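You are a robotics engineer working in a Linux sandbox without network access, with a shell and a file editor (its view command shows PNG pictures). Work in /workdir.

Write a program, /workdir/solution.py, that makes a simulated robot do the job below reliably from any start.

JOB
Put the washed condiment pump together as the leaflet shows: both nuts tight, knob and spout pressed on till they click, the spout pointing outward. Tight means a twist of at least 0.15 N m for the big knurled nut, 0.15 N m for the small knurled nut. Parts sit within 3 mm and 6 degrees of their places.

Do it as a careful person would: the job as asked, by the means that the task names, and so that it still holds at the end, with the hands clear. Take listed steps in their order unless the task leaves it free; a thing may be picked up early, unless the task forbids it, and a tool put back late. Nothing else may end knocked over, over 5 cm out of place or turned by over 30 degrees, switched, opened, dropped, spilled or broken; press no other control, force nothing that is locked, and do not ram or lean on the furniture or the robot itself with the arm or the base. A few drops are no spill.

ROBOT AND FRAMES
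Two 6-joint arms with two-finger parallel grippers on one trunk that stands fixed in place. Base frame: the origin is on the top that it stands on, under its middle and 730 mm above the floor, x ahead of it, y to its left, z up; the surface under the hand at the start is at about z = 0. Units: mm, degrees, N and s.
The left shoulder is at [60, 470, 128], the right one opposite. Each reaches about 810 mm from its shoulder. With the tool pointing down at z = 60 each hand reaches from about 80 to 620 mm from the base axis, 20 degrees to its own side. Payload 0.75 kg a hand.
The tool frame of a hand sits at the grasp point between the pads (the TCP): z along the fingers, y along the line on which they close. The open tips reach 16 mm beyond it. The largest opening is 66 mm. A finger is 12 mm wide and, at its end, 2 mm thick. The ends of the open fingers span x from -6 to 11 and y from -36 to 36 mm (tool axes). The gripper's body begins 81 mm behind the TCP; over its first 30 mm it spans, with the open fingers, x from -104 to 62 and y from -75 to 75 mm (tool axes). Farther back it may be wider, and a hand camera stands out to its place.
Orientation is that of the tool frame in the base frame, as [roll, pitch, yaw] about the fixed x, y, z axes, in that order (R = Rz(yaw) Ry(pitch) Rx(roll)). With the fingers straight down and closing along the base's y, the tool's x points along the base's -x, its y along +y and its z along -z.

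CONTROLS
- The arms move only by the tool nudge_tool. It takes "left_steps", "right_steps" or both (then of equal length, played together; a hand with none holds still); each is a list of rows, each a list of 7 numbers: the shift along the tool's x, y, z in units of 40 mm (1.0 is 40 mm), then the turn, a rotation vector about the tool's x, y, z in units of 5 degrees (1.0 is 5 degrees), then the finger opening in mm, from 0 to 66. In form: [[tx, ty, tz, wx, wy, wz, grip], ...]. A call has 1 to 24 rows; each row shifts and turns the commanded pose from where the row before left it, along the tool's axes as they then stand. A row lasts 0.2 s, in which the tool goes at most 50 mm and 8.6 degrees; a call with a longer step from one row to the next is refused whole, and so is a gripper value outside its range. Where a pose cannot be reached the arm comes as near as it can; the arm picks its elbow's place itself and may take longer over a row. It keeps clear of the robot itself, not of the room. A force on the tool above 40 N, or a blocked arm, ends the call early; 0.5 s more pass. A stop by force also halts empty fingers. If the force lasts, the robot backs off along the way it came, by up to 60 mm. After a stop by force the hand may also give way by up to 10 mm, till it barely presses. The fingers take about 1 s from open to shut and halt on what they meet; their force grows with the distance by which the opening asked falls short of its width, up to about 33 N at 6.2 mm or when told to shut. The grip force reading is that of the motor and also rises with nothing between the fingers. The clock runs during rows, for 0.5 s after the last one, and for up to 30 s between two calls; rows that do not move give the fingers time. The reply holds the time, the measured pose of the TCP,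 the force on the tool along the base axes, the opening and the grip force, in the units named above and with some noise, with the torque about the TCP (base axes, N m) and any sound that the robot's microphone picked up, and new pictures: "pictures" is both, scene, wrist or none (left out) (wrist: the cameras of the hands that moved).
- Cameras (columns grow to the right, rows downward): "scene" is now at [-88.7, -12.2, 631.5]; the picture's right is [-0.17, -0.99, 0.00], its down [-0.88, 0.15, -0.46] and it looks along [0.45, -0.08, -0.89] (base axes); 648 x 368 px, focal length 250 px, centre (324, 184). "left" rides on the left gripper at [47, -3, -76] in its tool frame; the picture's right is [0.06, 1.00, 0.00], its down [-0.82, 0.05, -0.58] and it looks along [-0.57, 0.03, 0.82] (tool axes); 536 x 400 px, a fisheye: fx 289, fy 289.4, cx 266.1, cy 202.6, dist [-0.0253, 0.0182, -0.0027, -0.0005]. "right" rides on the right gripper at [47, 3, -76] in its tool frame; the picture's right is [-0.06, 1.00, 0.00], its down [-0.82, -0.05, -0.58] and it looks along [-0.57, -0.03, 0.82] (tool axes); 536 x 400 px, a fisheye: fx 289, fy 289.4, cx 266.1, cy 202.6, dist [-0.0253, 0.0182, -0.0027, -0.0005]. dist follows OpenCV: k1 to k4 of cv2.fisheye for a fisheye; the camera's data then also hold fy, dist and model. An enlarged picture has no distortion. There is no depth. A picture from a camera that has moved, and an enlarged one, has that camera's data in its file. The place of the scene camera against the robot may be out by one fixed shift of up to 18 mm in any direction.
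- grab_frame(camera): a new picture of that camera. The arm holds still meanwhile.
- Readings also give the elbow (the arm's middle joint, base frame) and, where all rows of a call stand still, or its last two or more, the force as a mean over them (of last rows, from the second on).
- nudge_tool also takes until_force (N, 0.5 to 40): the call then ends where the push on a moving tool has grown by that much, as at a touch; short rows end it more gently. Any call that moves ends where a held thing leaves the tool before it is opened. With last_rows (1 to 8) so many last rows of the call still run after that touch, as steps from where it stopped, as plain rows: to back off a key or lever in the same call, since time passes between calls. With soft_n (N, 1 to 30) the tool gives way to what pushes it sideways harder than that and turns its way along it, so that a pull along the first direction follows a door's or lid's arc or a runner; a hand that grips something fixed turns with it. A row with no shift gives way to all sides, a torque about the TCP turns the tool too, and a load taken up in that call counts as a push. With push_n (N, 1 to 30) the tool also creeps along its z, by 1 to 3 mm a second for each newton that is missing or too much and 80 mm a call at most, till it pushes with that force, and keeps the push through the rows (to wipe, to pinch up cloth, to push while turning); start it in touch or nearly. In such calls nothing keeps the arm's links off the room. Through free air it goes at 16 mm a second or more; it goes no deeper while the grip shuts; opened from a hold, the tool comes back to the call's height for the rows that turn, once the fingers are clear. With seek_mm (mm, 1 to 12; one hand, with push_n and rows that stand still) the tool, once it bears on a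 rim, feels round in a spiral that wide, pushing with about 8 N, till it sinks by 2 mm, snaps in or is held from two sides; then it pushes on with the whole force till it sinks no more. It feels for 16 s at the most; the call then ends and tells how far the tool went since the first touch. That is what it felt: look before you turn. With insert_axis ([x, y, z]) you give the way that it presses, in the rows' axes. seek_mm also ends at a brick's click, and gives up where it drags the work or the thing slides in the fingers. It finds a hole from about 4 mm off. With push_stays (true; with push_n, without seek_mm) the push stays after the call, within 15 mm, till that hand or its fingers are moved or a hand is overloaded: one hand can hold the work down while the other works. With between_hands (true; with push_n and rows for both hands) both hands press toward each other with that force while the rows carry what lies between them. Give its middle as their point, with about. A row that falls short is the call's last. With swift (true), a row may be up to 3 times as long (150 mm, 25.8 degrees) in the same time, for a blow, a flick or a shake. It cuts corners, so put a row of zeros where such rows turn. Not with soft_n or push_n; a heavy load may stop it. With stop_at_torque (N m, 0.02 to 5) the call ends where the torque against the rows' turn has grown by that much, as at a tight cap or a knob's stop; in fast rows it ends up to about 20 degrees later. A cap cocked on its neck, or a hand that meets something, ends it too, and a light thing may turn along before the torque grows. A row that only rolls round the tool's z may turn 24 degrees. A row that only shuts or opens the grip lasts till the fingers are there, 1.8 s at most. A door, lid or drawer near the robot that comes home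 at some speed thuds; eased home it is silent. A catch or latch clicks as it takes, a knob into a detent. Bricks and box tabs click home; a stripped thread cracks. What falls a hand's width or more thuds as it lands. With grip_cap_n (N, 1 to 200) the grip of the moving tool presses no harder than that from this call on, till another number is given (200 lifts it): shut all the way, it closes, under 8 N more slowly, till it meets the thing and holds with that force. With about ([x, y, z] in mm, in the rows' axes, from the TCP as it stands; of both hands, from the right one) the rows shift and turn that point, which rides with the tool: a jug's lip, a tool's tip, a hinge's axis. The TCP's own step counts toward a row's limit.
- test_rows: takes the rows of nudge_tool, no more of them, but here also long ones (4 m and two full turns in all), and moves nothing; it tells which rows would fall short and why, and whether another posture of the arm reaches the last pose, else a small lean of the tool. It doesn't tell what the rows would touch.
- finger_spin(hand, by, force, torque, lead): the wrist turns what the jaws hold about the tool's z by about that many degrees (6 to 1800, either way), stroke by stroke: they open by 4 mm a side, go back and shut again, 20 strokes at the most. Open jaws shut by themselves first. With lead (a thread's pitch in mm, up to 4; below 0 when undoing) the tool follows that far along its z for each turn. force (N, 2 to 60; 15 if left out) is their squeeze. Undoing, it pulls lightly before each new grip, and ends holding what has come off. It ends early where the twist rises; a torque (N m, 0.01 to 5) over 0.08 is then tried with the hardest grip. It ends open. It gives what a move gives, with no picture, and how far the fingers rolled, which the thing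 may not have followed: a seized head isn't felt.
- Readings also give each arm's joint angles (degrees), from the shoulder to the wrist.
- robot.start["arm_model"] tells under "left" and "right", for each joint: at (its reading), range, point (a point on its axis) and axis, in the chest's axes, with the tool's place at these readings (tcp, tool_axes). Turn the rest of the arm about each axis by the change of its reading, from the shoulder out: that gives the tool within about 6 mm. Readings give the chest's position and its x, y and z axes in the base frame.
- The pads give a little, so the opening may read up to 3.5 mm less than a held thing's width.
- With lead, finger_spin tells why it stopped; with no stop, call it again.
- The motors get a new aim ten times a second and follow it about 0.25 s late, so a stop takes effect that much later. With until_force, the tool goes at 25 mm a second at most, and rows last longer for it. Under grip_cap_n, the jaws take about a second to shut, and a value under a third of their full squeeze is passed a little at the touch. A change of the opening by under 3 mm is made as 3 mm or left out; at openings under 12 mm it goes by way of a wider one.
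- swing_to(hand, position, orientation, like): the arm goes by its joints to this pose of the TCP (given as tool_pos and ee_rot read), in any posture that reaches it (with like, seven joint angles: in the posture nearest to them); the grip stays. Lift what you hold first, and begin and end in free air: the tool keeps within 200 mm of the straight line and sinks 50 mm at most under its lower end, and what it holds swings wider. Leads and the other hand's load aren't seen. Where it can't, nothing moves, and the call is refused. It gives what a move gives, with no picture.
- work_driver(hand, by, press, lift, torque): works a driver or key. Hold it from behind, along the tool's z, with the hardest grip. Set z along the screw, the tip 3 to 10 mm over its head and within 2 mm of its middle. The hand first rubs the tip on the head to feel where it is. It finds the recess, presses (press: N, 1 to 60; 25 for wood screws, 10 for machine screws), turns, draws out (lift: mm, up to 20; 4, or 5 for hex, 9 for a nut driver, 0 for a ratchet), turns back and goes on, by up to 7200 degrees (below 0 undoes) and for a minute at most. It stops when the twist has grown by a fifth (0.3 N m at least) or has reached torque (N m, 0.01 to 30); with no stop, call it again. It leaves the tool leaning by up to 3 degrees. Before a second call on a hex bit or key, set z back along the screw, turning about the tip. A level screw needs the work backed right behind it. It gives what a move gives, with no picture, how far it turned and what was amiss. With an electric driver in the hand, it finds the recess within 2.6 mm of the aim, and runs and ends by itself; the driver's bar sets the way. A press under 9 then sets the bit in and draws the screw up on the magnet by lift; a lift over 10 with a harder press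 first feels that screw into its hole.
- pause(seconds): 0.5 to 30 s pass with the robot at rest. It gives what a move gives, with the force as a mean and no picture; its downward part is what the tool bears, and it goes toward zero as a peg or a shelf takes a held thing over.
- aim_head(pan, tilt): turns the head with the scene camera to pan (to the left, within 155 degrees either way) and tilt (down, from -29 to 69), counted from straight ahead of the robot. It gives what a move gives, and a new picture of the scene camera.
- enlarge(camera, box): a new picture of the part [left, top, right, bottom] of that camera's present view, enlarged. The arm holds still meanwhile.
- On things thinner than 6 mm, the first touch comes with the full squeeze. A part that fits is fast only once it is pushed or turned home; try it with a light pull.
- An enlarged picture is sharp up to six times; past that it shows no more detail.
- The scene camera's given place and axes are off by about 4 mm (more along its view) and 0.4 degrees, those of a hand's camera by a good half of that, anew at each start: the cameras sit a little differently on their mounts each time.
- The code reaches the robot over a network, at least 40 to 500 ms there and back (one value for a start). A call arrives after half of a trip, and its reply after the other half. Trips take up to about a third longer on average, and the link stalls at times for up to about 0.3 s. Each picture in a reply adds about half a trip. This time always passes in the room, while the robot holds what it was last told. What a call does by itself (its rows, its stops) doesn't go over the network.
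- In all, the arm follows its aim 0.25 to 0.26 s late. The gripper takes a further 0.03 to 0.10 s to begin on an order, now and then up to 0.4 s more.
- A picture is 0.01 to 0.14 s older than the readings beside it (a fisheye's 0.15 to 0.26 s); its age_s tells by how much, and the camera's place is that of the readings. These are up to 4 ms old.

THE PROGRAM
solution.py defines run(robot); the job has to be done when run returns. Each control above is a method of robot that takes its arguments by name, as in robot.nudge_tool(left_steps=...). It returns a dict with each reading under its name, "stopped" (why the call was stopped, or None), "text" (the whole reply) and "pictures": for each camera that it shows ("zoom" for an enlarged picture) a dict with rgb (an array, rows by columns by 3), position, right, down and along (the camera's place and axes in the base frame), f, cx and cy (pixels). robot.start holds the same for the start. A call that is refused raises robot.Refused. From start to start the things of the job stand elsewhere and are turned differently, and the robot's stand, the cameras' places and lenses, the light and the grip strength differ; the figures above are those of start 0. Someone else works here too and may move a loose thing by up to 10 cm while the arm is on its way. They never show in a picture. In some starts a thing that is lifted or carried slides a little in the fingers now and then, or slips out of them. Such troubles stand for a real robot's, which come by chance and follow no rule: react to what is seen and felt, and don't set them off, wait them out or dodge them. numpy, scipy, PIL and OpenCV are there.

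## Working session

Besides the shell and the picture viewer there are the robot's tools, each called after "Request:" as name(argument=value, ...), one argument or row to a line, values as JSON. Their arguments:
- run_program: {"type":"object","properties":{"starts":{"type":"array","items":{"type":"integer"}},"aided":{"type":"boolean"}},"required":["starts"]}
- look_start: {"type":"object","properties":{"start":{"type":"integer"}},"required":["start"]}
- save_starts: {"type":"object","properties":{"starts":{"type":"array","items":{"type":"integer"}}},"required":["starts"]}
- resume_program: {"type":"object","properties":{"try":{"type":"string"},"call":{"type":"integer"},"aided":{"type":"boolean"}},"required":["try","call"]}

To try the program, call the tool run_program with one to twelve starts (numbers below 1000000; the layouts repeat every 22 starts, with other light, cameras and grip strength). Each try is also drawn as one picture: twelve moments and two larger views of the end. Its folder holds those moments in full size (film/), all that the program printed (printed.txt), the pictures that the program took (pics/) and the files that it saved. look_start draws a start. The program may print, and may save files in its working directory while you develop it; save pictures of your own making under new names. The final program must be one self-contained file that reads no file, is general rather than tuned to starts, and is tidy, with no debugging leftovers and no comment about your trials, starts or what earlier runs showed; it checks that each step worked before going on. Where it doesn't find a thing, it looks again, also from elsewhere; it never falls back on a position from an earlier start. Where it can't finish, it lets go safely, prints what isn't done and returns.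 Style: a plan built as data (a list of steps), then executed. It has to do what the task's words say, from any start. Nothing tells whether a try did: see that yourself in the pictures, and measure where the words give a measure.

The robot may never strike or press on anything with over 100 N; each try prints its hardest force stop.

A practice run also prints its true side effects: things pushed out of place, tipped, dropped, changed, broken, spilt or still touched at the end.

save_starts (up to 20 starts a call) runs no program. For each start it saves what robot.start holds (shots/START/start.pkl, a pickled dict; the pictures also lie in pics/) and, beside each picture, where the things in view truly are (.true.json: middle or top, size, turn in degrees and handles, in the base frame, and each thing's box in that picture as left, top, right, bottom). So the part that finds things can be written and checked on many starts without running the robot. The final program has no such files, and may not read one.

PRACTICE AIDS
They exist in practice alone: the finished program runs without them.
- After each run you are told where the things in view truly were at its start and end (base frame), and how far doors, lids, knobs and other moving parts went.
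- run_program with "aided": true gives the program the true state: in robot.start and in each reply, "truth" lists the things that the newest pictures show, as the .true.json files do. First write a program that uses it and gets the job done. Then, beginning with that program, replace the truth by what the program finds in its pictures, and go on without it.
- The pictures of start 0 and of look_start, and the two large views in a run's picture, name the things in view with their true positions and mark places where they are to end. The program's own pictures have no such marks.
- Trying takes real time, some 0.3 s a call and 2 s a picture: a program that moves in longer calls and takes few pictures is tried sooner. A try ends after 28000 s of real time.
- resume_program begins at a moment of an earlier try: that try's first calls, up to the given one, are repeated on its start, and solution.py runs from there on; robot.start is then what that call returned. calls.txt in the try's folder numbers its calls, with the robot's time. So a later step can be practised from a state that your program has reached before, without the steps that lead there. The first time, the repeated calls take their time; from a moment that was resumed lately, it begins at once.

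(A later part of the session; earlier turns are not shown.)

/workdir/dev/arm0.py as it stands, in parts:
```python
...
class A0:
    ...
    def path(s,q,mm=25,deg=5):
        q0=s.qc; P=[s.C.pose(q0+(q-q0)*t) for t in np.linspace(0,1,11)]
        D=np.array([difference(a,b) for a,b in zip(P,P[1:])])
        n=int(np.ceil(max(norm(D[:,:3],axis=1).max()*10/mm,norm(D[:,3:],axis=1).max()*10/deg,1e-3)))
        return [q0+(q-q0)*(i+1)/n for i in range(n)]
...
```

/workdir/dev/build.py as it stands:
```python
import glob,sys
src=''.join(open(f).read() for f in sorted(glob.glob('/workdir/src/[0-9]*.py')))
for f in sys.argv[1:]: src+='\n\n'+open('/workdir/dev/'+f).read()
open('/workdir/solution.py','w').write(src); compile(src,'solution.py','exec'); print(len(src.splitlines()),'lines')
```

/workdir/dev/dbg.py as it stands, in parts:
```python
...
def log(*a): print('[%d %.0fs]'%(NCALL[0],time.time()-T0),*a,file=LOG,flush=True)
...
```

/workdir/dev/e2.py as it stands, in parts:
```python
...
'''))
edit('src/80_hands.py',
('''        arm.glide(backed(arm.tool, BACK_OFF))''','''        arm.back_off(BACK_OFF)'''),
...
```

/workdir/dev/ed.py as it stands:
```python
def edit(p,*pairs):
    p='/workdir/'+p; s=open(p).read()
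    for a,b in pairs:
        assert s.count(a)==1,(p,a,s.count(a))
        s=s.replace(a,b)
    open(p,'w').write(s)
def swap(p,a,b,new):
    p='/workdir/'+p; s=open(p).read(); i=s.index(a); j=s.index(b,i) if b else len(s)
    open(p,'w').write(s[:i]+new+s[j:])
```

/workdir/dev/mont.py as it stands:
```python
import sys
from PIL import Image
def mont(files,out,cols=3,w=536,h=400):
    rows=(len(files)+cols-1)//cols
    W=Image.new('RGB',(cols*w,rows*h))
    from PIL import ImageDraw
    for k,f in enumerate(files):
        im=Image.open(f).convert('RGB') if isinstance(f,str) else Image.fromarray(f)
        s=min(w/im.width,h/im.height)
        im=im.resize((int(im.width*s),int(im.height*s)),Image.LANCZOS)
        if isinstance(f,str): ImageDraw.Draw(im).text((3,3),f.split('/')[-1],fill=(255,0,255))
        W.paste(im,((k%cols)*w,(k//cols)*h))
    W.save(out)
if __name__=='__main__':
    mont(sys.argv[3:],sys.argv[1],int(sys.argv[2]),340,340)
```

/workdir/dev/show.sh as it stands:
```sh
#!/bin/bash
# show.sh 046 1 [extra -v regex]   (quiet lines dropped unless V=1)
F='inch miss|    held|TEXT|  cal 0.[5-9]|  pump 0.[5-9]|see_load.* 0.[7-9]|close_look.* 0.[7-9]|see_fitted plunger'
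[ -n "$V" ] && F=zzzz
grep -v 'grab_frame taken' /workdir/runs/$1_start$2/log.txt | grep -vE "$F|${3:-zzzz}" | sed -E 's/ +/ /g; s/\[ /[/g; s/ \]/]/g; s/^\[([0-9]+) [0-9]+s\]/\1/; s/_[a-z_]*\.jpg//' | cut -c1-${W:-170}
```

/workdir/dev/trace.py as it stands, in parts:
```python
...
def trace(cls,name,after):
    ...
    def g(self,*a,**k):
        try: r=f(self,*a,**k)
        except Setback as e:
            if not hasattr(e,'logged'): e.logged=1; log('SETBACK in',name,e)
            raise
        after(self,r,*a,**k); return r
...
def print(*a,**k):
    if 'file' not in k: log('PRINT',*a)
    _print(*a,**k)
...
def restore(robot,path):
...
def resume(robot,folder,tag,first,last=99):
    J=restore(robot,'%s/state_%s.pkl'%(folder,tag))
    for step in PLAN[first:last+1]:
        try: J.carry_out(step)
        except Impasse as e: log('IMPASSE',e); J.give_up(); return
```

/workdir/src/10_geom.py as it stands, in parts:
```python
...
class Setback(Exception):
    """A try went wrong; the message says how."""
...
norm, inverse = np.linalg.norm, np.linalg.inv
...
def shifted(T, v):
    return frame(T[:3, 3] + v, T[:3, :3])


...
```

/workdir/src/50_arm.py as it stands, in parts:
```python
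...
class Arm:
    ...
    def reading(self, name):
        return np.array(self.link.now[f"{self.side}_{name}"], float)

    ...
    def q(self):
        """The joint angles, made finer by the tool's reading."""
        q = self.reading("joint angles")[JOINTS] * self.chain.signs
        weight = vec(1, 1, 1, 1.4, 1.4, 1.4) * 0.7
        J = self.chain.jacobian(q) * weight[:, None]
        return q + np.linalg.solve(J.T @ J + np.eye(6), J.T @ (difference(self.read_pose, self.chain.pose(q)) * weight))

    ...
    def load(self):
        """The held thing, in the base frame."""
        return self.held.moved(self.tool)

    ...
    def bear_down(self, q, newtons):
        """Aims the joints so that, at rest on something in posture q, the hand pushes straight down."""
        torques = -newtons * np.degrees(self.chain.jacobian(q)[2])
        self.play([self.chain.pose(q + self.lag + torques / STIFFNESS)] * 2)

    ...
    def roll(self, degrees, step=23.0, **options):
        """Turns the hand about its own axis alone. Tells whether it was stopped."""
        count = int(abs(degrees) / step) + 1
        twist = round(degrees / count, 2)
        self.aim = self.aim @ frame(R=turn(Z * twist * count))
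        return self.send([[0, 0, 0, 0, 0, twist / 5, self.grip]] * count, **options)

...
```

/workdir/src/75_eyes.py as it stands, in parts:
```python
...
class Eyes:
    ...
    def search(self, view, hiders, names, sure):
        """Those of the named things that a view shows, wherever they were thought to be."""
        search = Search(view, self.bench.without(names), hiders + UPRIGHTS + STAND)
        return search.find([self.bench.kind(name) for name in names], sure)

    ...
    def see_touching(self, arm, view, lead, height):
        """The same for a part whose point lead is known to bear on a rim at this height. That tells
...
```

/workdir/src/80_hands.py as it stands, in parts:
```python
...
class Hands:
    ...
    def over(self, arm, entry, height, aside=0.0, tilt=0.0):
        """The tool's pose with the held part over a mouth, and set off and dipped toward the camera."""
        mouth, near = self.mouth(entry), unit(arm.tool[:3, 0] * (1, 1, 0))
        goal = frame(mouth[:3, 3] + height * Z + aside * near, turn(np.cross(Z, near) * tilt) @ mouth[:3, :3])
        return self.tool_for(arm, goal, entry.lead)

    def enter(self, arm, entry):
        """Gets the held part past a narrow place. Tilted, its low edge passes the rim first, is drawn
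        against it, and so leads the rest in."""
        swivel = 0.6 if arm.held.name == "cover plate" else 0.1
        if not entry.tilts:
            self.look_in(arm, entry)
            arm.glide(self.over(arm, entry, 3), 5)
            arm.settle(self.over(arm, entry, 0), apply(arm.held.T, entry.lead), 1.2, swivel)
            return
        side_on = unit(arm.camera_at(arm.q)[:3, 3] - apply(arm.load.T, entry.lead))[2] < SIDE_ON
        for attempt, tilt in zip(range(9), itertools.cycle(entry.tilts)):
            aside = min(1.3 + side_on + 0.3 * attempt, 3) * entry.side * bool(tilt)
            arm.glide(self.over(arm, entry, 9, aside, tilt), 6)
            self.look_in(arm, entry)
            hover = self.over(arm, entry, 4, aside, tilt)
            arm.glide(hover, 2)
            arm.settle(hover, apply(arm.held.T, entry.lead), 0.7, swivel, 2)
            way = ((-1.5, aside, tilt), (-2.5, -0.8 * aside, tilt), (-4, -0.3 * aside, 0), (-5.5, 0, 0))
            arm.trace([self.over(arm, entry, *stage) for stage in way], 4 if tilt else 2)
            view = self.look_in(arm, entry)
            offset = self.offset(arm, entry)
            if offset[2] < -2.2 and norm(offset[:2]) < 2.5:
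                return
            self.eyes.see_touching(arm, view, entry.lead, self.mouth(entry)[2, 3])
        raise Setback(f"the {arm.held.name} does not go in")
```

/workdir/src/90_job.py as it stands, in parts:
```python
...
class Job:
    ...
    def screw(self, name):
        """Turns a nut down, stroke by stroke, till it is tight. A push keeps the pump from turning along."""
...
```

```bash
cd /workdir; dev/show.sh 057 35 | awk '/STEP 5/,/STEP 6/' | cut -c1-150 | head -120
```

```text
174 STEP 5 put the small nut on the riser robot 378 s cpu 86 MB 427
174 PLAN small nut direct right cost 2.1 open 49 tilt -0.0 [61. -3. 138. 2. 46. 92.] [57. 14. 92. 1. 74. -90.] [176. -243. 7.] [287. -119. 100.]
176 go right [61. -11. 133. 2. 59. 92.] miss [0.61 1.9 1.19 0.26 -0.31 0.17] lag [-0.04 -0.85 -0.43 -0.03 -0.03 0.11]
179 glide miss [-0.24 0.34 1.01 0.27 0.05 0.06] F [-0.6 0.2 -1.6]
182 glide miss [0.78 0.12 0.39 0. -0.12 -0.3] F [0.4 1.9 -2.9]
184 grip 0 31.8 33.2
185 STOPPED nudge_tool stopped in row 6 (right hand): the held thing left the tool; the commanded pose is now the measured one
185 SETBACK in glide the right arm was stopped in row 6 (right hand): the held thing left the tool; the commanded pose is now the measured one
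185 PRINT put the small nut on the riser: the right arm was stopped in row 6 (right hand): the held thing left the tool; the commanded pose is now the
186 grip 35.2 35.2 0.0
186 WITHDRAWN left None
187 WITHDRAWN right None
188 SWING right [-1.73 -3.19 -5.09 -1.07 0.46 0.01] [0.11 -0.01 0.09]
189 go right [63. -21. 114. -0. 87. 94.] miss [-0.47 -2.36 1.33 0.61 -0.2 -0.28] lag [0.08 -0.43 -0.6 -0.05 0.13 0.01]
190 FIND ['small nut'] 0.5 1s -> small nut [175. -246. 7.] tilt 0 a0.90 d074
190 PLAN small nut direct right cost 2.2 open 49 tilt -0.0 [62. -4. 138. 2. 46. -88.] [57. 14. 92. 1. 74. -90.] [175. -246. 7.] [287. -119. 100.]
192 go right [62. -11. 133. 2. 59. -87.] miss [-0.59 0.25 -1.45 -0.34 0.08 0.15] lag [-0.01 -0.59 -0.58 -0.01 0.13 -0.03]
194 close_look small nut 0.67 [0.49 0.1 0.01 -0.01 -0.09 -0.] d075
194 FIND ['small nut'] 0.3 0s -> small nut [175. -246. 7.] tilt 0 a0.58 d076
195 close_look small nut 0.64 [-0.11 -0.15 -0. 0. -0.07 -0.] d077
196 glide miss [-0.41 0.62 0.19 -0.14 0.05 0.07] F [0. -0.1 -0.7]
198 close_look small nut 0.63 [-0.4 -0.12 -0.04 0.08 -0.04 0.01] d078
199 glide miss [0.44 0.86 -0.61 -0.15 -0.04 0.28] F [2. 2.7 -1.5]
203 grip 0 31.8 32.8
204 glide miss [-0.14 -0.27 1.76 0.2 -0.04 0.25] F [-1.2 -0.7 -0.2]
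206 go right [60. 13. 85. 1. 83. -88.] miss [-0.32 -1.1 -4.14 -0.63 0.26 0.09] lag [-0.06 -0.61 -0.54 0.08 -0.03 0.07]
208 OFFSET [-18.88 10.28 14.64] lean 0.8
209 glide miss [0.81 -0.82 -3.17 -0.33 -0.04 -0.14] F [-0.5 -0.2 -1.2]
210 see_load small nut 0.66 [0.03 0.01 0.05 -0.11 0.02 0.02] d083
210 OFFSET [2.65 -2.41 5.94] lean 7.6
211 glide miss [-0.02 0.53 0.8 0.19 0.1 -0.09] F [-1.1 -2.8 -2.3]
213 see_load small nut 0.60 [-0.09 -0.07 0.14 -0.42 0.31 -0.] d085
213 OFFSET [1.17 -0.21 0.37] lean 0.1
213 see_touching small nut 0.59 [-0.01 0. 0. -0.02 0.02 0.] d086
214 glide miss [1.08 0.34 -0.66 0.05 0.03 -0.2] F [0.7 1.3 0.2]
215 see_load small nut 0.66 [0.09 -0.03 0.12 -0.05 -0.15 -0.] d088
215 OFFSET [3.01 -0.92 8.55] lean 7.8
216 glide miss [-0.09 -0.95 -0.19 -0.22 0.08 -0.04] F [-3.4 -3.2 -2.7]
219 see_load small nut 0.59 [-0.02 -0.05 0.11 -0.17 0.27 0.] d090
219 OFFSET [1.25 -0.31 0.11] lean 0.5
219 see_touching small nut 0.59 [-0.01 -0. 0. -0.01 0.04 0.] d091
220 glide miss [-1.07 0.52 -0.3 -0.02 0.2 0.33] F [0.4 0.1 0.1]
221 see_load small nut 0.65 [0.08 -0.05 0.13 -0. -0.23 -0.02] d093
221 OFFSET [0.89 -0.54 8.78] lean 7.8
222 glide miss [-0.27 0.48 -1.24 -0.08 0.1 -0.16] F [0.8 1. -0.7]
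224 see_load small nut 0.59 [-0.04 -0.03 0.1 -0.17 0.37 0.01] d095
224 OFFSET [1.19 -0.31 0.26] lean 0.5
224 see_touching small nut 0.58 [-0.01 -0. 0. -0.02 0.05 0.] d096
225 glide miss [0.1 -0.45 -0.6 -0.24 -0.04 -0.23] F [-1.8 -1.8 -3.7]
226 see_load small nut 0.65 [0.11 -0.02 0.14 0.08 -0.32 -0.03] d098
226 OFFSET [2.36 -1.79 8.61] lean 7.4
227 glide miss [0.29 0.13 -1.45 -0.01 0.05 0.02] F [1.7 2. -0.7]
229 see_load small nut 0.61 [-0.02 -0.05 0.02 -0.07 0.23 0.] d100
229 OFFSET [2.71 -0.37 0.35] lean 0.9
229 see_touching small nut 0.60 [-0.03 -0. 0.01 -0. 0.08 0.] d101
230 glide miss [0.49 -0.02 0.62 0. -0.04 0.11] F [-2.1 -2.6 -1.8]
231 see_load small nut 0.65 [0.14 -0.04 0.16 0.01 -0.29 -0.02] d103
231 OFFSET [2.63 -1.4 9.79] lean 7.4
232 glide miss [-0.48 0.46 -0.07 -0.01 0.01 0.06] F [-2.7 -3. -2.9]
234 see_load small nut 0.60 [-0.02 -0.06 0.07 -0.06 0.32 0.01] d105
234 OFFSET [1.94 -0.7 0.1] lean 0.6
234 see_touching small nut 0.61 [-0.02 -0.01 0. -0. 0.04 0.] d106
235 glide miss [-0.01 0.3 0.06 0.17 -0.06 0.03] F [-0.3 0.3 -0.6]
236 see_load small nut 0.64 [0.13 -0.01 0.12 0.05 -0.28 -0.03] d108
236 OFFSET [2.1 -1.17 9.29] lean 7.7
237 glide miss [0.15 0.6 0.19 0.11 -0.11 0.04] F [-0.7 -1.1 -2.7]
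239 see_load small nut 0.57 [0. -0.04 0.06 -0.05 0.1 0.] d110
239 OFFSET [2.57 -1.01 0.35] lean 0.7
239 see_touching small nut 0.56 [-0.03 -0. 0.01 -0. 0.06 0.] d111
240 glide miss [0.36 0.53 0.14 0. 0.06 0.04] F [1.7 2. -0.5]
241 see_load small nut 0.65 [0.12 -0.03 0.16 0.04 -0.12 -0.01] d113
241 OFFSET [3.07 -1.12 9.29] lean 7.6
242 glide miss [-0.17 0.65 -0.82 -0.01 -0.01 0.09] F [0.4 0.5 0.]
245 see_load small nut 0.60 [-0.19 0.05 0.11 0.55 1.46 0.04] d115
245 OFFSET [0.92 -1.34 -0.24] lean 1.5
245 see_touching small nut 0.61 [0. -0.01 0. -0. 0.07 0.] d116
246 glide miss [-0.13 -1.9 -1.44 -0.14 0.33 -0.22] F [-1.1 0.4 -3.3]
247 see_load small nut 0.65 [0.07 0.03 0.08 0.26 -0.26 -0.05] d118
247 OFFSET [2.82 -3.43 7.61] lean 7.8
248 glide miss [0.11 -0.59 1.4 -0.01 -0.14 -0.12] F [-1.7 -1.5 -1.7]
251 see_load small nut 0.57 [-0.09 -0.07 -0.06 -0.19 0.2 -0.] d120
251 OFFSET [1.95 -1.01 0.17] lean 0.4
251 see_touching small nut 0.57 [-0.01 0. 0. 0. 0.04 0.] d121
252 glide miss [0.31 0.39 0.91 -0.08 -0.01 0.04] F [4.6 5. 1.5]
253 see_load small nut 0.65 [0.14 0.05 0.08 0.11 -0.22 -0.03] d123
253 OFFSET [3.14 -1.2 9.86] lean 7.6
254 glide miss [-0.56 0.11 -0.44 -0.04 -0.13 -0.03] F [2.1 2.2 -0.8]
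256 see_load small nut 0.58 [-0.1 -0.07 -0.02 -0.12 0.44 0.01] d125
256 OFFSET [1.52 -0.97 0.25] lean 0.6
256 see_touching small nut 0.57 [-0.01 -0. 0. -0.01 0.03 0.] d126
256 PRINT put the small nut on the riser: the small nut does not go in
257 grip 35.2 35.2 0.1
257 WITHDRAWN left None
259 glide miss [0.04 1.09 0.96 0.08 0.19 0.] F [1.4 4.1 1.6]
259 WITHDRAWN right small nut
260 go right [78. 24. 90. 0. 65. -56.] miss [-0.27 1.46 1.69 0.32 0.14 0.16] lag [-0.05 -0.94 -0.46 0.09 0.05 0.01]
262 glide miss [0.64 -0.38 -0.55 -0.39 -0.05 0.07] F [0.3 -0.9 -1.1]
263 glide miss [-0.9 -0.57 -1.77 0.02 0.27 0.02] F [0.6 -0.7 -0.7]
264 grip 45 44.8 0.0
265 SET ASIDE
265 PLAN small nut direct right cost 1.0 open 49 tilt -0.0 [78. 27. 93. 2. 61. -57.] [57. 14. 92. 1. 74. -105.] [149. -31. 7.] [287. -118. 101.]
266 go right [78. 22. 88. 2. 70. -58.] miss [-0.1 1.5 1.44 0.32 0.24 -0.01] lag [-0.03 -1.05 -0.26 0.06 -0.02 -0.01]
268 close_look small nut 0.62 [0.29 -0.05 0.08 0.01 -0.1 -0.01] d127
268 FIND ['small nut'] 0.3 0s -> small nut [149. -31. 7.] tilt 0 a0.60 d128
269 close_look small nut 0.60 [-0.12 0.12 0.12 0.02 -0.01 -0.] d129
270 glide miss [-0.24 0.22 -0.51 -0.05 -0.01 -0.07] F [0.3 1.7 -0.2]
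272 close_look small nut 0.57 [-0.09 0.12 0.11 -0.05 -0.05 0.] d130
273 glide miss [-0.06 -1.09 -0.21 -0.09 0.05 -0.07] F [-0.5 3.3 -0.1]
275 grip 0 31.8 33.0
276 glide miss [-0.04 -0.03 -2.15 -0.11 0.05 0.] F [-0.5 1. -1.9]
278 go right [59. 11. 86. 1. 83. -102.] miss [-0.42 0.08 3.2 0.48 -0.22 0.02] lag [-0.06 -0.97 -0.36 0.01 0.06 -0.07]
280 OFFSET [-20.38 7.1 22.99] lean 1.0
281 glide miss [-0.74 -2.35 0.13 -0.19 0.07 0.18] F [-3.7 -4.1 -2.3]
282 see_load small nut 0.68 [0.01 -0.02 0.09 -0.1 0.02 0.01] d135
282 OFFSET [0.52 -2.74 9.49] lean 7.7
283 glide miss [1.36 0.45 -0. 0.34 -0.29 -0.14] F [1. 1.1 -0.2]
286 see_load small nut 0.60 [-0.01 -0.02 -0.01 -0.23 0.03 0.] d137
286 OFFSET [-0.48 -1.2 -9.57] lean 0.6
287 glide miss [-0.26 -0.61 -1.25 -0.55 0.24 0.1] F [-0.4 -1.1 -4.3]
288 grip 41 40.8 0.1
```

```bash
cd /workdir; cat dev/pics.sh; dev/pics.sh 057 35 3 88 90 98 100 108 110; V=1 dev/show.sh 057 35 | awk '/^214 /,/^229 /' | cut -c1-150 | head -50
```

```text
#!/bin/bash
# pics.sh 046 1 cols k...
cd /workdir/runs/$1_start$2; c=$3; shift; shift; shift; f=""; for k in "$@"; do f="$f $(ls d$(printf %03d $k)_*.jpg)"; done; python /workdir/dev/mont.py /workdir/pics/a.png $c $f
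214 glide miss [1.08 0.34 -0.66 0.05 0.03 -0.2] F [0.7 1.3 0.2]
215 pump 0.56 (0.60) 180 [-0.56 0.35 -0.12 -0.03 0.08 -0.02] d087
215 see_load small nut 0.66 [0.09 -0.03 0.12 -0.05 -0.15 -0.] d088
215 OFFSET [3.01 -0.92 8.55] lean 7.8
216 glide miss [-0.09 -0.95 -0.19 -0.22 0.08 -0.04] F [-3.4 -3.2 -2.7]
217 inch miss [-0.32 -0.58 0.12] [-0.12 0.13 -0.05] F [-2.8 -3.2 -1.4]
219 pump 0.70 243 [0.38 -0.06 0.1 -0.03 -0.1 0.] d089
219 see_load small nut 0.59 [-0.02 -0.05 0.11 -0.17 0.27 0.] d090
219 OFFSET [1.25 -0.31 0.11] lean 0.5
219 see_touching small nut 0.59 [-0.01 -0. 0. -0.01 0.04 0.] d091
220 glide miss [-1.07 0.52 -0.3 -0.02 0.2 0.33] F [0.4 0.1 0.1]
221 pump 0.62 193 [-0.42 -0.06 0.01 0.03 0.06 -0.06] d092
221 see_load small nut 0.65 [0.08 -0.05 0.13 -0. -0.23 -0.02] d093
221 OFFSET [0.89 -0.54 8.78] lean 7.8
222 glide miss [-0.27 0.48 -1.24 -0.08 0.1 -0.16] F [0.8 1. -0.7]
224 pump 0.69 242 [0.35 -0.04 0.03 0.01 -0.07 -0.04] d094
224 see_load small nut 0.59 [-0.04 -0.03 0.1 -0.17 0.37 0.01] d095
224 OFFSET [1.19 -0.31 0.26] lean 0.5
224 see_touching small nut 0.58 [-0.01 -0. 0. -0.02 0.05 0.] d096
225 glide miss [0.1 -0.45 -0.6 -0.24 -0.04 -0.23] F [-1.8 -1.8 -3.7]
226 pump 0.68 188 [-0.51 -0.05 -0.27 0.27 0.18 -0.37] d097
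226 see_load small nut 0.65 [0.11 -0.02 0.14 0.08 -0.32 -0.03] d098
226 OFFSET [2.36 -1.79 8.61] lean 7.4
227 glide miss [0.29 0.13 -1.45 -0.01 0.05 0.02] F [1.7 2. -0.7]
229 pump 0.85 237 [0.24 -0.05 0.35 -0.3 -0.39 0.] d099
```

View /workdir/pics/a.png

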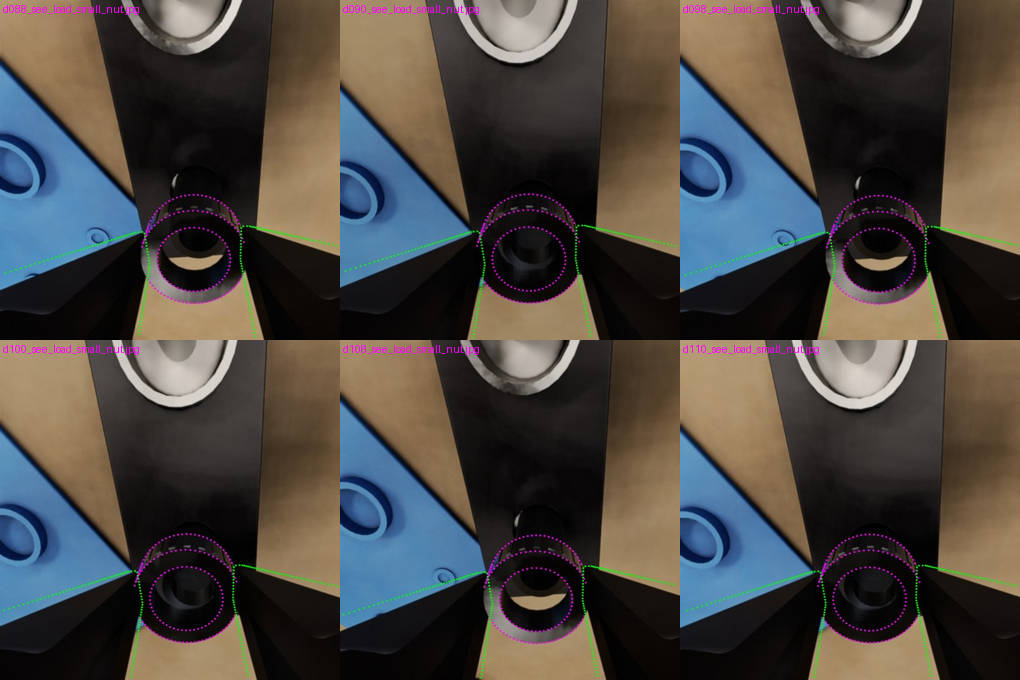

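```bash
cd /workdir; cat > dev/t61.py <<'E'
import re,glob,sys
import numpy as np
for run in sys.argv[1:]:
  for d in sorted(glob.glob('/workdir/runs/%s_start*'%run)):
    step=None; res={}
    for l in open(d+'/log.txt'):
        m=re.search(r'STEP (\d+) (.*) robot',l)
        if m: step=m.group(2).split(' the ')[1].split(' in')[0].split(' on')[0]
        m=re.search(r'OFFSET \[(.*)\] lean (.*)',l)
        if m:
            v=np.array(m.group(1).split(),float)
            if v[2]<2.5 and np.hypot(*v[:2])<8:
                res.setdefault(step,[]).append('ok' if v[2]<-2.2 and np.hypot(*v[:2])<2.5 else '(%.1f,%.1f)'%tuple(v[:2]))
    print(d[-7:],' | '.join('%s: %s'%(k,' '.join(v)) for k,v in res.items() if any(x!='ok' for x in v)))
E
python dev/t61.py 057
```

```text
start22 first collar: (0.6,0.0) ok
start23 big nut: ok (0.5,2.5) ok
start26 small nut: (1.5,1.4) (1.8,1.2) ok | big nut: ok (-0.1,0.9) ok
start27 
start30 
start33 small nut: (1.7,-0.1) (1.1,-0.3) (1.6,-0.6) ok | big nut: (-0.6,1.3) (0.7,1.2) ok ok | spout: (1.6,-0.7) (0.9,-1.0) ok
start34 small nut: (-0.3,1.7) ok
start35 spring: (0.3,-0.0) ok | cover plate: ok (-0.1,-0.1) ok | small nut: (1.2,-0.2) (1.2,-0.3) (1.2,-0.3) (2.7,-0.4) (1.9,-0.7) (2.6,-1.0) (0.9,-1.3) (1.9,-1.0) (1.5,-1.0) ok
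start36 small nut: (-0.8,1.3) (-0.8,2.2) (-1.2,1.7) ok
start37 
start38 cover plate: (1.1,0.5) ok ok
start40 
```

```bash
cd /workdir; cat > dev/e71.py <<'E'
import sys; sys.path.insert(0,'/workdir/dev')
from ed import edit
edit('src/80_hands.py',
("""        against it, and so leads the rest in.\"\"\"
        swivel = 0.6 if arm.held.name == "cover plate" else 0.1
""","""        against it, and so leads the rest in. Each attempt allows for how the last ones have missed.\"\"\"
        swivel, allowance = 0.6 if arm.held.name == "cover plate" else 0.1, 0 * Z
"""),
("arm.trace([self.over(arm, entry, *stage) for stage in way], 4 if tilt else 2)",
 "arm.trace([shifted(self.over(arm, entry, *stage), allowance) for stage in way], 4 if tilt else 2)"),
("""                return
            self.eyes.see_touching(""","""                return
            allowance = 0.5 * allowance - 0.6 * np.clip(offset, -2, 2) * (1, 1, 0)
            self.eyes.see_touching("""))
E
python dev/e71.py; ls runs/057_start35/state*; cat dev/p12.py; for s in 33 36 26; do grep 'STEP 5' runs/057_start$s/log.txt; done
cat > dev/p13.py <<'E'
def run(robot):
    resume(robot,'057_start35','r187',5,6)
E
python dev/build.py dbg.py trace.py p13.py
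```

```text
runs/057_start35/state_0.pkl
runs/057_start35/state_1.pkl
runs/057_start35/state_10.pkl
runs/057_start35/state_11.pkl
runs/057_start35/state_12.pkl
runs/057_start35/state_13.pkl
runs/057_start35/state_14.pkl
runs/057_start35/state_15.pkl
runs/057_start35/state_16.pkl
runs/057_start35/state_17.pkl
runs/057_start35/state_2.pkl
runs/057_start35/state_3.pkl
runs/057_start35/state_4.pkl
runs/057_start35/state_5.pkl
runs/057_start35/state_6.pkl
runs/057_start35/state_7.pkl
runs/057_start35/state_8.pkl
runs/057_start35/state_9.pkl
runs/057_start35/state_r187.pkl
runs/057_start35/state_r265.pkl
def run(robot):
    J=restore(robot,'057_start40/state_8.pkl'); arm=J.arm
    def truth():
        t=robot.grab_frame(camera='right')['truth']; t=t if isinstance(t,list) else t['things']
        t2=robot.grab_frame(camera='scene')['truth']; t2=t2 if isinstance(t2,list) else t2['things']
        d={o['name']:o for o in t+t2}; g=lambda n: d.get(n,{}).get('yaw',np.nan)
        return 'nut %s body %s rel %s'%(g('big knurled nut'),g('pump body'),wrap(g('big knurled nut')-g('pump body')))
    def mz(): return robot.pause(seconds=0.5)['right_moment'][2]
    def tighten():
        log('T0',truth()); arm.bear_down(arm.q,20)
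        for k in range(26):
            arm.roll(1.5); m=arm.reading('moment')[2]; log('T',k,m,mz(),mz(),'j6 %.1f'%arm.q[5],truth())
            if m>0.75: break
        for k in range(22):
            arm.roll(-1.5); m=arm.reading('moment')[2]; log('U',k,m,mz(),mz(),'j6 %.1f'%arm.q[5],truth())
        raise Setback('end')
    J.tighten=tighten
    try: J.screw('big nut')
    except Setback: pass
[143 508s] STEP 5 put the small nut on the riser robot 277 s cpu 66 MB 423
[132 479s] STEP 5 put the small nut on the riser robot 238 s cpu 65 MB 423
[211 780s] STEP 5 put the small nut on the riser robot 418 s cpu 124 MB 426
2641 lines
```

```bash
cd /workdir; cat > dev/p13.py <<'E'
def run(robot):
    C=[('057_start35','r187'),('057_start33','5'),('057_start36','5'),('057_start26','5')]
    gap=lambda c: norm(np.array(pickle.load(open('/workdir/runs/%s/state_%s.pkl'%c,'rb'))['now']['right_tool_pos'])-robot.start['right_tool_pos'])
    resume(robot,*min(C,key=gap),5,6)
E
python dev/build.py dbg.py trace.py p13.py
```

```text
2643 lines
```

Request:
resume_program(
  try="057_start35",
  call=187,
)

```text
start 35: the program ran to its end; ended at 622 s after 122 calls; force stops 0; side effects: none; picture: runs/059_start35/film.png
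truly, at the start (base frame, mm): pump body middle [319.0, -139.0, 64.0], turned 148.0 degrees; inlet ball middle [481.0, 119.0, 10.0], turned -115.0 degrees; outlet ball middle [439.0, 196.0, 7.0], turned -51.0 degrees; spring middle [193.0, -12.0, 14.0], turned 89.0 degrees; plunger middle [448.0, -106.0, 49.0], turned 18.0 degrees; cover plate middle [418.0, -385.0, 24.0], turned -90.0 degrees; portion collar middle [453.0, -243.0, 8.0], turned -144.0 degrees; portion collar middle [246.0, -488.0, 12.0], turned 9.0 degrees; big knurled nut middle [156.0, -327.0, 11.0], turned -52.0 degrees; small knurled nut middle [177.0, -244.0, 7.0], turned 147.0 degrees; plunger knob middle [255.0, -368.0, 21.0], turned 86.0 degrees; pump spout middle [174.0, 95.0, 17.0], turned -160.0 degrees; divider middle [334.0, 380.0, 36.0], turned -90.0 degrees; dispenser lid middle [439.0, 540.0, 18.0], turned -90.0 degrees; divider middle [334.0, 347.0, 36.0], turned -90.0 degrees; leaflet middle [607.0, 540.0, 133.0], turned -90.0 degrees
truly, at the end (base frame, mm): pump body middle [319.0, -139.0, 64.0], turned 148.0 degrees; inlet ball middle [345.0, -157.0, 28.0], turned 168.0 degrees; outlet ball middle [439.0, 196.0, 7.0], turned -51.0 degrees; plunger middle [347.0, -156.0, 125.0], turned 14.0 degrees; cover plate middle [320.0, -139.0, 89.0], turned 147.0 degrees; portion collar middle [453.0, -243.0, 8.0], turned -144.0 degrees; portion collar middle [246.0, -488.0, 12.0], turned 9.0 degrees; big knurled nut middle [156.0, -327.0, 11.0], turned -52.0 degrees; small knurled nut middle [288.0, -119.0, 100.0], turned 120.0 degrees; plunger knob middle [255.0, -368.0, 21.0], turned 86.0 degrees; pump spout middle [174.0, 95.0, 17.0], turned -160.0 degrees; peg board middle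 [344.0, 35.0, 16.0], turned -90.0 degrees; divider middle [334.0, 380.0, 36.0], turned -90.0 degrees; label dispenser middle [304.0, 540.0, 35.0], turned -90.0 degrees; divider middle [334.0, 347.0, 36.0], turned -90.0 degrees; drying board middle [344.0, -385.0, 10.0], turned -90.0 degrees
```

Request:
resume_program(
  try="057_start33",
  call=143,
)

```text
start 33: the program ran to its end; ended at 416 s after 73 calls; force stops 0; side effects: none; picture: runs/060_start33/film.png
truly, at the start (base frame, mm): pump body middle [342.0, -180.0, 64.0], turned -90.0 degrees; inlet ball middle [195.0, 153.0, 10.0], turned 111.0 degrees; outlet ball middle [192.0, -150.0, 7.0], turned 159.0 degrees; spring middle [73.0, 82.0, 29.0], turned -140.0 degrees; plunger middle [165.0, -11.0, 49.0], turned 91.0 degrees; cover plate middle [418.0, -385.0, 24.0], turned -90.0 degrees; portion collar middle [437.0, -115.0, 8.0], turned -61.0 degrees; portion collar middle [477.0, -179.0, 8.0], turned 47.0 degrees; big knurled nut middle [281.0, -311.0, 19.0], turned 63.0 degrees; small knurled nut middle [185.0, -205.0, 7.0], turned 44.0 degrees; plunger knob middle [418.0, -503.0, 13.0], turned -142.0 degrees; pump spout middle [239.0, -158.0, 17.0], turned -81.0 degrees; divider middle [334.0, 380.0, 36.0], turned -90.0 degrees; dispenser lid middle [439.0, 540.0, 18.0], turned -90.0 degrees; divider middle [334.0, 347.0, 36.0], turned -90.0 degrees; label dispenser middle [304.0, 540.0, 35.0], turned -90.0 degrees
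truly, at the end (base frame, mm): pump body middle [342.0, -180.0, 64.0], turned -91.0 degrees; inlet ball middle [342.0, -148.0, 28.0], turned 81.0 degrees; outlet ball middle [192.0, -150.0, 7.0], turned 159.0 degrees; plunger middle [342.0, -148.0, 125.0], turned 165.0 degrees; cover plate middle [341.0, -181.0, 89.0], turned -91.0 degrees; portion collar middle [437.0, -115.0, 8.0], turned -61.0 degrees; portion collar middle [477.0, -179.0, 8.0], turned 47.0 degrees; big knurled nut middle [281.0, -311.0, 19.0], turned 63.0 degrees; small knurled nut middle [341.0, -217.0, 100.0], turned 45.0 degrees; plunger knob middle [418.0, -503.0, 13.0], turned -142.0 degrees; pump spout middle [239.0, -158.0, 17.0], turned -81.0 degrees; drying board middle [344.0, -385.0, 10.0], turned -90.0 degrees; divider middle [334.0, 380.0, 36.0], turned -90.0 degrees; leaflet middle [615.0, -161.0, 133.0], turned -89.0 degrees; label dispenser middle [304.0, 540.0, 35.0], turned -90.0 degrees; divider middle [334.0, 347.0, 36.0], turned -90.0 degrees
```

Request:
resume_program(
  try="057_start36",
  call=132,
)

```text
start 36: the program ran to its end; ended at 381 s after 102 calls; force stops 0; side effects: none; picture: runs/061_start36/film.png
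truly, at the start (base frame, mm): pump body middle [352.0, -171.0, 64.0], turned -74.0 degrees; inlet ball middle [109.0, -83.0, 10.0], turned -116.0 degrees; outlet ball middle [439.0, -102.0, 7.0], turned 166.0 degrees; spring middle [483.0, -42.0, 14.0], turned 90.0 degrees; plunger middle [489.0, 134.0, 49.0], turned 158.0 degrees; cover plate middle [425.0, -376.0, 24.0], turned -91.0 degrees; portion collar middle [222.0, -230.0, 8.0], turned 27.0 degrees; portion collar middle [196.0, -114.0, 8.0], turned -66.0 degrees; big knurled nut middle [450.0, -175.0, 11.0], turned 77.0 degrees; small knurled nut middle [200.0, -398.0, 7.0], turned -147.0 degrees; plunger knob middle [240.0, -499.0, 13.0], turned 178.0 degrees; pump spout middle [321.0, -29.0, 21.0], turned 117.0 degrees; divider middle [334.0, 379.0, 36.0], turned -90.0 degrees; dispenser lid middle [439.0, 540.0, 18.0], turned -90.0 degrees; divider middle [334.0, 346.0, 36.0], turned -90.0 degrees; label dispenser middle [304.0, 540.0, 35.0], turned -90.0 degrees
truly, at the end (base frame, mm): pump body middle [352.0, -172.0, 64.0], turned -74.0 degrees; outlet ball middle [439.0, -102.0, 7.0], turned 166.0 degrees; spring middle [342.0, -139.0, 47.0], turned -59.0 degrees; plunger middle [343.0, -140.0, 125.0], turned 54.0 degrees; cover plate middle [352.0, -172.0, 89.0], turned -75.0 degrees; portion collar middle [222.0, -230.0, 8.0], turned 27.0 degrees; portion collar middle [196.0, -114.0, 8.0], turned -66.0 degrees; big knurled nut middle [450.0, -175.0, 11.0], turned 77.0 degrees; small knurled nut middle [362.0, -207.0, 100.0], turned 165.0 degrees; plunger knob middle [240.0, -499.0, 13.0], turned 178.0 degrees; pump spout middle [321.0, -29.0, 21.0], turned 117.0 degrees; drying board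 middle [351.0, -374.0, 10.0], turned -91.0 degrees; leaflet middle [603.0, -177.0, 133.0], turned -93.0 degrees; divider middle [334.0, 379.0, 36.0], turned -90.0 degrees; peg board middle [344.0, 35.0, 16.0], turned -90.0 degrees; label dispenser middle [304.0, 540.0, 35.0], turned -90.0 degrees
```

```bash
cd /workdir; python dev/t61.py 059 060 061; for r in "059 35" "060 33" "061 36"; do V=1 dev/show.sh $r | grep -E 'PRINT|roll 2 |True j6|MISFIT' | cut -c1-120; done; V=1 dev/show.sh 059 35 | grep -E 'OFFSET|inch|glide' | cut -c1-110 | sed -n 5,45p
```

```text
start35 small nut: (1.0,-1.1) (1.1,-1.0) (2.0,-0.6) ok
start33 small nut: (2.4,-1.2) ok
start36 small nut: (-0.7,1.6) (-0.1,0.8) ok
236 MISFIT small nut [0.21 -0.04 0.44 -0.28 -0.88 -0.] body [318.38 -138.38] 147.4
246 MISFIT small nut [0. 0. 6. -0. -0. 0.] body [318.23 -138.57] 147.2
253 MISFIT small nut [-0. -0. 4.44 -0. -0. -0.] body [317.94 -138.58] 147.1
260 MISFIT small nut [-0. -0. 2.89 -0. -0. 0.] body [318.16 -138.55] 147.1
268 MISFIT small nut [0. -0. 1.34 0. -0. -0.] body [317.81 -138.61] 147.5
271 roll 280 True j6 105.8 [0.03 -0.09 -0.14] [-0.1 1. 0.4]
273 roll 2 False j6 106.4 [0.1 -0.04 -0.03] [0.5 1.3 16.]
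274 roll 2 False j6 108.6 [0.23 -0.25 -0.01] [-0.2 0.2 16.]
275 roll 2 False j6 110.3 [-0.01 0.05 0.06] [2.3 4.2 17.2]
276 roll 2 False j6 111.9 [0.29 -0.18 0.09] [-0.2 0.9 13.9]
277 roll 2 False j6 113.2 [0.01 -0.15 0.18] [1.7 3.4 14.5]
278 roll 2 False j6 115.4 [0.02 -0.02 0.2] [2.9 4.7 14.8]
279 roll 2 False j6 117.1 [0.01 0.01 0.22] [3.3 3.8 16.5]
280 roll 2 False j6 118.9 [-0.01 0. 0.3] [3.2 4.1 14.7]
281 roll 2 False j6 120.5 [-0.01 0.07 0.34] [3.4 3.5 15.3]
282 roll 2 False j6 122.1 [-0.03 -0.03 0.34] [2.5 3.5 15.5]
283 roll 2 False j6 125.3 [0.02 0.02 0.23] [2.6 3. 14.6]
284 roll 2 False j6 126.6 [0.21 -0.45 0.25] [0.1 0.1 11.4]
285 roll 2 False j6 128.8 [0.08 0. 0.26] [3.6 4.3 15.2]
286 roll 2 False j6 130.5 [0.31 -0.13 0.23] [-0.7 -0.3 14.]
294 MISFIT small nut [-0. 0. -0. -0. -0. 0.] body [318.04 -138.64] 147.1
296 roll 280 True j6 -146.1 [0.01 -0.04 -0.48] [-0.9 0.5 0.4]
298 roll 2 False j6 -147.0 [0.31 0.04 -0.09] [-1.8 -2.6 17.8]
299 roll 2 False j6 -145.4 [0.25 0.08 0.03] [-1.5 -2.6 18.]
300 roll 2 False j6 -144.1 [0.01 0.16 0.12] [0.9 1.7 18.8]
301 roll 2 False j6 -142.9 [0.03 0.14 0.21] [1.6 1.3 16.9]
302 roll 2 False j6 -141.5 [0.04 0.2 0.31] [1.6 1.5 18.]
303 roll 2 False j6 -139.4 [0.16 0.23 0.3] [3.2 3.5 18.7]
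304 roll 2 False j6 -137.7 [0.08 0.22 0.31] [3.3 3.8 18.2]
305 roll 2 False j6 -135.5 [0.58 -0.01 0.34] [0.6 -0.9 14.8]
309 MISFIT small nut [0. -0.12 -0.02 -0.55 0.38 -0.] body [318. -138.4] 147.7
173 MISFIT small nut [0.09 0.05 -0.01 -0.06 -0.24 0.] body [341.59 -180.79] -90.4
181 MISFIT small nut [-0. -0. 6. 0. -0. -0.] body [341.68 -180.57] -90.5
188 MISFIT small nut [-0. 0. 4.45 -0. -0. -0.] body [341.6 -180.27] -90.5
196 MISFIT small nut [0. -0. 2.9 -0. 0. -0.] body [341.46 -180.54] -90.8
204 MISFIT small nut [0. 0. 1.35 -0. 0. 0.] body [341.82 -180.55] -90.7
207 roll 280 True j6 106.0 [-0.08 -0.13 -0.04] [-1. -0.5 -0.7]
209 roll 2 False j6 105.7 [0.19 -0.16 0.21] [-0.7 -1.1 19.6]
210 roll 2 False j6 106.6 [0.07 -0.04 0.36] [1.9 1.2 17.3]
211 roll 2 False j6 108.9 [0.05 -0.08 0.4] [2.5 1.6 17.6]
212 roll 2 False j6 111.0 [0.05 -0.12 0.34] [1. 0.3 16.8]
216 MISFIT small nut [0.03 0.1 0.44 0.14 -0.03 0.] body [341.4 -179.8] -90.8
181 MISFIT small nut [-0.02 -0.03 0.2 -0.21 0.09 0.] body [351.9 -169.87] -74.0
189 MISFIT small nut [0. -0. 6. -0. -0. 0.] body [351.2 -170.7] -74.0
196 MISFIT small nut [0. 0. 4.44 -0. -0. -0.] body [350.1 -171.2] -72.7
204 MISFIT small nut [0. 0. 2.89 0. -0. 0.] body [349.47 -170.77] -72.3
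212 MISFIT small nut [0. 0. 1.33 0. -0. 0.] body [349.89 -171.82] -73.4
215 roll 280 True j6 102.9 [0.05 -0.19 -0.24] [-1.9 -0.4 0.8]
217 roll 2 False j6 101.8 [-0.08 0.14 0.23] [1.8 1.3 19.9]
218 roll 2 False j6 103.7 [-0.07 0.08 0.27] [2.2 1.2 17.9]
219 roll 2 False j6 105.7 [0.01 -0.19 0.23] [-0.4 0.5 15.7]
220 roll 2 False j6 108.0 [-0.05 0.06 0.24] [2.3 3.1 15.7]
221 roll 2 False j6 110.6 [0.07 -0.04 0.1] [2.9 1.3 15.2]
222 roll 2 False j6 112.2 [-0.12 0.01 0.19] [3.7 3.2 13.7]
223 roll 2 False j6 114.3 [-0.12 0.03 0.2] [4.6 3.7 13.7]
224 roll 2 False j6 116.2 [-0.13 -0.04 0.2] [4.6 4.3 10.9]
225 roll 2 False j6 118.6 [-0.11 -0.12 0.16] [5.1 4.3 12.7]
226 roll 2 False j6 120.3 [0.26 -0.33 0.21] [1.7 0.9 10.3]
227 roll 2 False j6 121.6 [-0.11 -0.11 0.31] [6.4 6.1 14.8]
228 roll 2 False j6 123.6 [0.23 -0.55 0.31] [0.9 1.6 10.4]
229 roll 2 False j6 125.9 [0.17 -0.18 0.3] [3.7 3.1 10.8]
230 roll 2 False j6 127.2 [-0.13 -0.1 0.35] [5.5 5. 15.6]
234 MISFIT small nut [-0.02 -0.01 0.13 0.03 -0.01 -0.] body [351.58 -171.05] -74.3
201 inch miss [0.13 -0.18 0.18] [-0.34 0.29 0.16] F [2.1 2.4 -1.7]
203 glide miss [0.97 0.51 1.97 0.11 -0.11 -0.13] F [1.6 3.5 -1.1]
207 OFFSET [-18.24 10.75 14.49] lean 0.8
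208 glide miss [-0.93 -0.25 -2.07 -0.11 0.26 0.01] F [-0.1 0.3 -1.2]
209 OFFSET [-0.54 -1.28 7.02] lean 8.1
210 glide miss [0.67 0.3 -0.1 -0.06 -0.18 0.02] F [-0.2 -0.4 -1.5]
211 inch miss [-0.47 0.32 0.35] [0.02 0.11 0.01] F [-3.1 -3. -2.2]
213 OFFSET [1.02 -1.08 -0.01] lean 4.8
214 glide miss [0.6 -0.16 -1.28 -0.21 0.13 -0.27] F [0.7 0.5 -0.9]
215 OFFSET [1.71 -1.04 7.6] lean 7.6
216 glide miss [0.9 0.14 0.55 -0.06 -0.15 0.21] F [-0.7 -0.7 -1.4]
217 inch miss [-0.74 0.79 -0.62] [-0.05 0.38 0.23] F [1.5 1.3 -1.1]
218 inch miss [0.48 0.29 -0.59] [-0.14 0.09 0.25] F [2.1 3.2 -0.2]
220 OFFSET [1.12 -1.03 0.04] lean 3.2
221 glide miss [-0.11 -1.13 -0.66 -0.06 0.09 -0.] F [-1.7 -2.2 -2.4]
222 OFFSET [1.46 -2.34 8.49] lean 7.9
223 glide miss [0.51 -0.98 0.13 -0.01 0.1 0.06] F [-0.8 -1.9 -1.3]
224 inch miss [0.86 0.4 0.24] [0.3 0.02 0.06] F [1.9 2.7 0.7]
225 inch miss [-0.56 -0.16 0.1] [0.17 0.41 -0.02] F [-2.5 -3.6 -2.7]
227 OFFSET [2.04 -0.56 0.46] lean 0.9
228 glide miss [-0.64 0.18 -1.8 -0.24 0.02 0.1] F [-1.4 -1.7 -2.3]
229 OFFSET [1.25 -1.13 7.39] lean 7.8
230 glide miss [0.4 -0.1 0.13 0. -0.1 0.08] F [0.8 1. -0.7]
232 OFFSET [-0.72 0.16 -5.01] lean 0.3
233 glide miss [0.03 -0.01 -0.15 -0.05 0.21 -0.3] F [-0.4 -0.9 -1.6]
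241 glide miss [-0.43 -1.48 0.18 -0.19 0.21 -0.14] F [-1.3 -3.1 -1.7]
242 inch miss [-0.07 0.88 1.07] [0.24 0.29 -0.24] F [-1. -0.9 -1.1]
245 inch miss [0.12 0.37 0.68] [0.01 0.22 -0.07] F [0.6 -1.3 0.6]
267 inch miss [0.35 -0.24 0.38] [-1.16 0.14 -0.18] F [-1.3 -3.7 -1.7]
291 inch miss [0.58 0.19 -2.99] [-1.16 -0.06 0.93] F [3.7 4.8 0.1]
292 inch miss [0.49 0.66 -1.98] [-1.03 -0.05 1.92] F [2.6 4.6 1.1]
293 inch miss [0.6 -0.05 -1.49] [-1.24 -0.11 2.] F [0.2 1.8 -1.2]
308 glide miss [-0.55 -0.19 -1.32 -0.2 0.25 3.29] F [-2.8 -3.6 -1.2]
```

```bash
cd /workdir; grep 'STEP 6' runs/061_start36/log.txt runs/059_start35/log.txt; cat > dev/p14.py <<'E'
def run(robot):
    C=[('061_start36','6'),('059_start35','6')]
    gap=lambda c: norm(np.array(pickle.load(open('/workdir/runs/%s/state_%s.pkl'%c,'rb'))['now']['right_tool_pos'])-robot.start['right_tool_pos'])
    J=restore(robot,'%s/state_%s.pkl'%min(C,key=gap)); arm=J.arm
    def truth():
        t=robot.grab_frame(camera='right')['truth']; t=t if isinstance(t,list) else t['things']
        d={o['name']:o for o in t}; g=lambda n: d.get(n,{}).get('yaw',np.nan)
        return 'nut %s body %s plate %s'%(g('small knurled nut'),g('pump body'),g('cover plate'))
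    def mz(): return robot.pause(seconds=0.5)['right_moment'][2]
    def tighten():
        log('T0',truth()); arm.bear_down(arm.q,20)
        for k in range(18):
            arm.roll(2); m=arm.reading('moment')[2]; log('T',k,m,mz(),mz(),'j6 %.1f'%arm.q[5],truth(),arm.width,arm.reading('gripper_force'),arm.reading('ft_force'))
            if m>0.75: break
        for k in range(14):
            arm.roll(-2); m=arm.reading('moment')[2]; log('U',k,m,mz(),mz(),'j6 %.1f'%arm.q[5],truth())
        raise Setback('end')
    J.tighten=tighten
    try: J.screw('small nut')
    except Setback: pass
E
python dev/build.py dbg.py trace.py p14.py
```

```text
runs/061_start36/log.txt:[181 259s] STEP 6 tighten the small nut robot 303 s cpu 9 MB 143
runs/059_start35/log.txt:[236 451s] STEP 6 tighten the small nut robot 505 s cpu 18 MB 156
2659 lines
```

Request:
resume_program(
  try="061_start36",
  call=181,
  aided=true,
)

```text
start 36: the program ran to its end; ended at 465 s after 164 calls; force stops 0; side effects: sp cover is still touched; sp lock is still touched; picture: runs/062_start36/film.png
truly, at the start (base frame, mm): pump body middle [352.0, -171.0, 64.0], turned -74.0 degrees; inlet ball middle [109.0, -83.0, 10.0], turned -116.0 degrees; outlet ball middle [439.0, -102.0, 7.0], turned 166.0 degrees; spring middle [483.0, -42.0, 14.0], turned 90.0 degrees; plunger middle [489.0, 134.0, 49.0], turned 158.0 degrees; cover plate middle [425.0, -376.0, 24.0], turned -91.0 degrees; portion collar middle [222.0, -230.0, 8.0], turned 27.0 degrees; portion collar middle [196.0, -114.0, 8.0], turned -66.0 degrees; big knurled nut middle [450.0, -175.0, 11.0], turned 77.0 degrees; small knurled nut middle [200.0, -398.0, 7.0], turned -147.0 degrees; plunger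 knob middle [240.0, -499.0, 13.0], turned 178.0 degrees; pump spout middle [321.0, -29.0, 21.0], turned 117.0 degrees; divider middle [334.0, 379.0, 36.0], turned -90.0 degrees; dispenser lid middle [439.0, 540.0, 18.0], turned -90.0 degrees; divider middle [334.0, 346.0, 36.0], turned -90.0 degrees; label dispenser middle [304.0, 540.0, 35.0], turned -90.0 degrees
truly, at the end (base frame, mm): pump body middle [350.0, -174.0, 64.0], turned -76.0 degrees; outlet ball middle [439.0, -102.0, 7.0], turned 166.0 degrees; plunger middle [342.0, -142.0, 125.0], turned 52.0 degrees; cover plate middle [349.0, -174.0, 89.0], turned -76.0 degrees; portion collar middle [222.0, -230.0, 8.0], turned 27.0 degrees; portion collar middle [196.0, -114.0, 8.0], turned -66.0 degrees; big knurled nut middle [450.0, -175.0, 11.0], turned 77.0 degrees; small knurled nut middle [359.0, -210.0, 100.0], turned 158.0 degrees; plunger knob middle [240.0, -499.0, 13.0], turned 178.0 degrees; pump spout middle [321.0, -29.0, 21.0], turned 117.0 degrees; drying board middle [351.0, -374.0, 10.0], turned -91.0 degrees; leaflet middle [603.0, -177.0, 133.0], turned -93.0 degrees; peg board middle [344.0, 35.0, 16.0], turned -90.0 degrees; divider middle [334.0, 379.0, 36.0], turned -90.0 degrees; label dispenser middle [304.0, 540.0, 35.0], turned -90.0 degrees; divider middle [334.0, 346.0, 36.0], turned -90.0 degrees
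```

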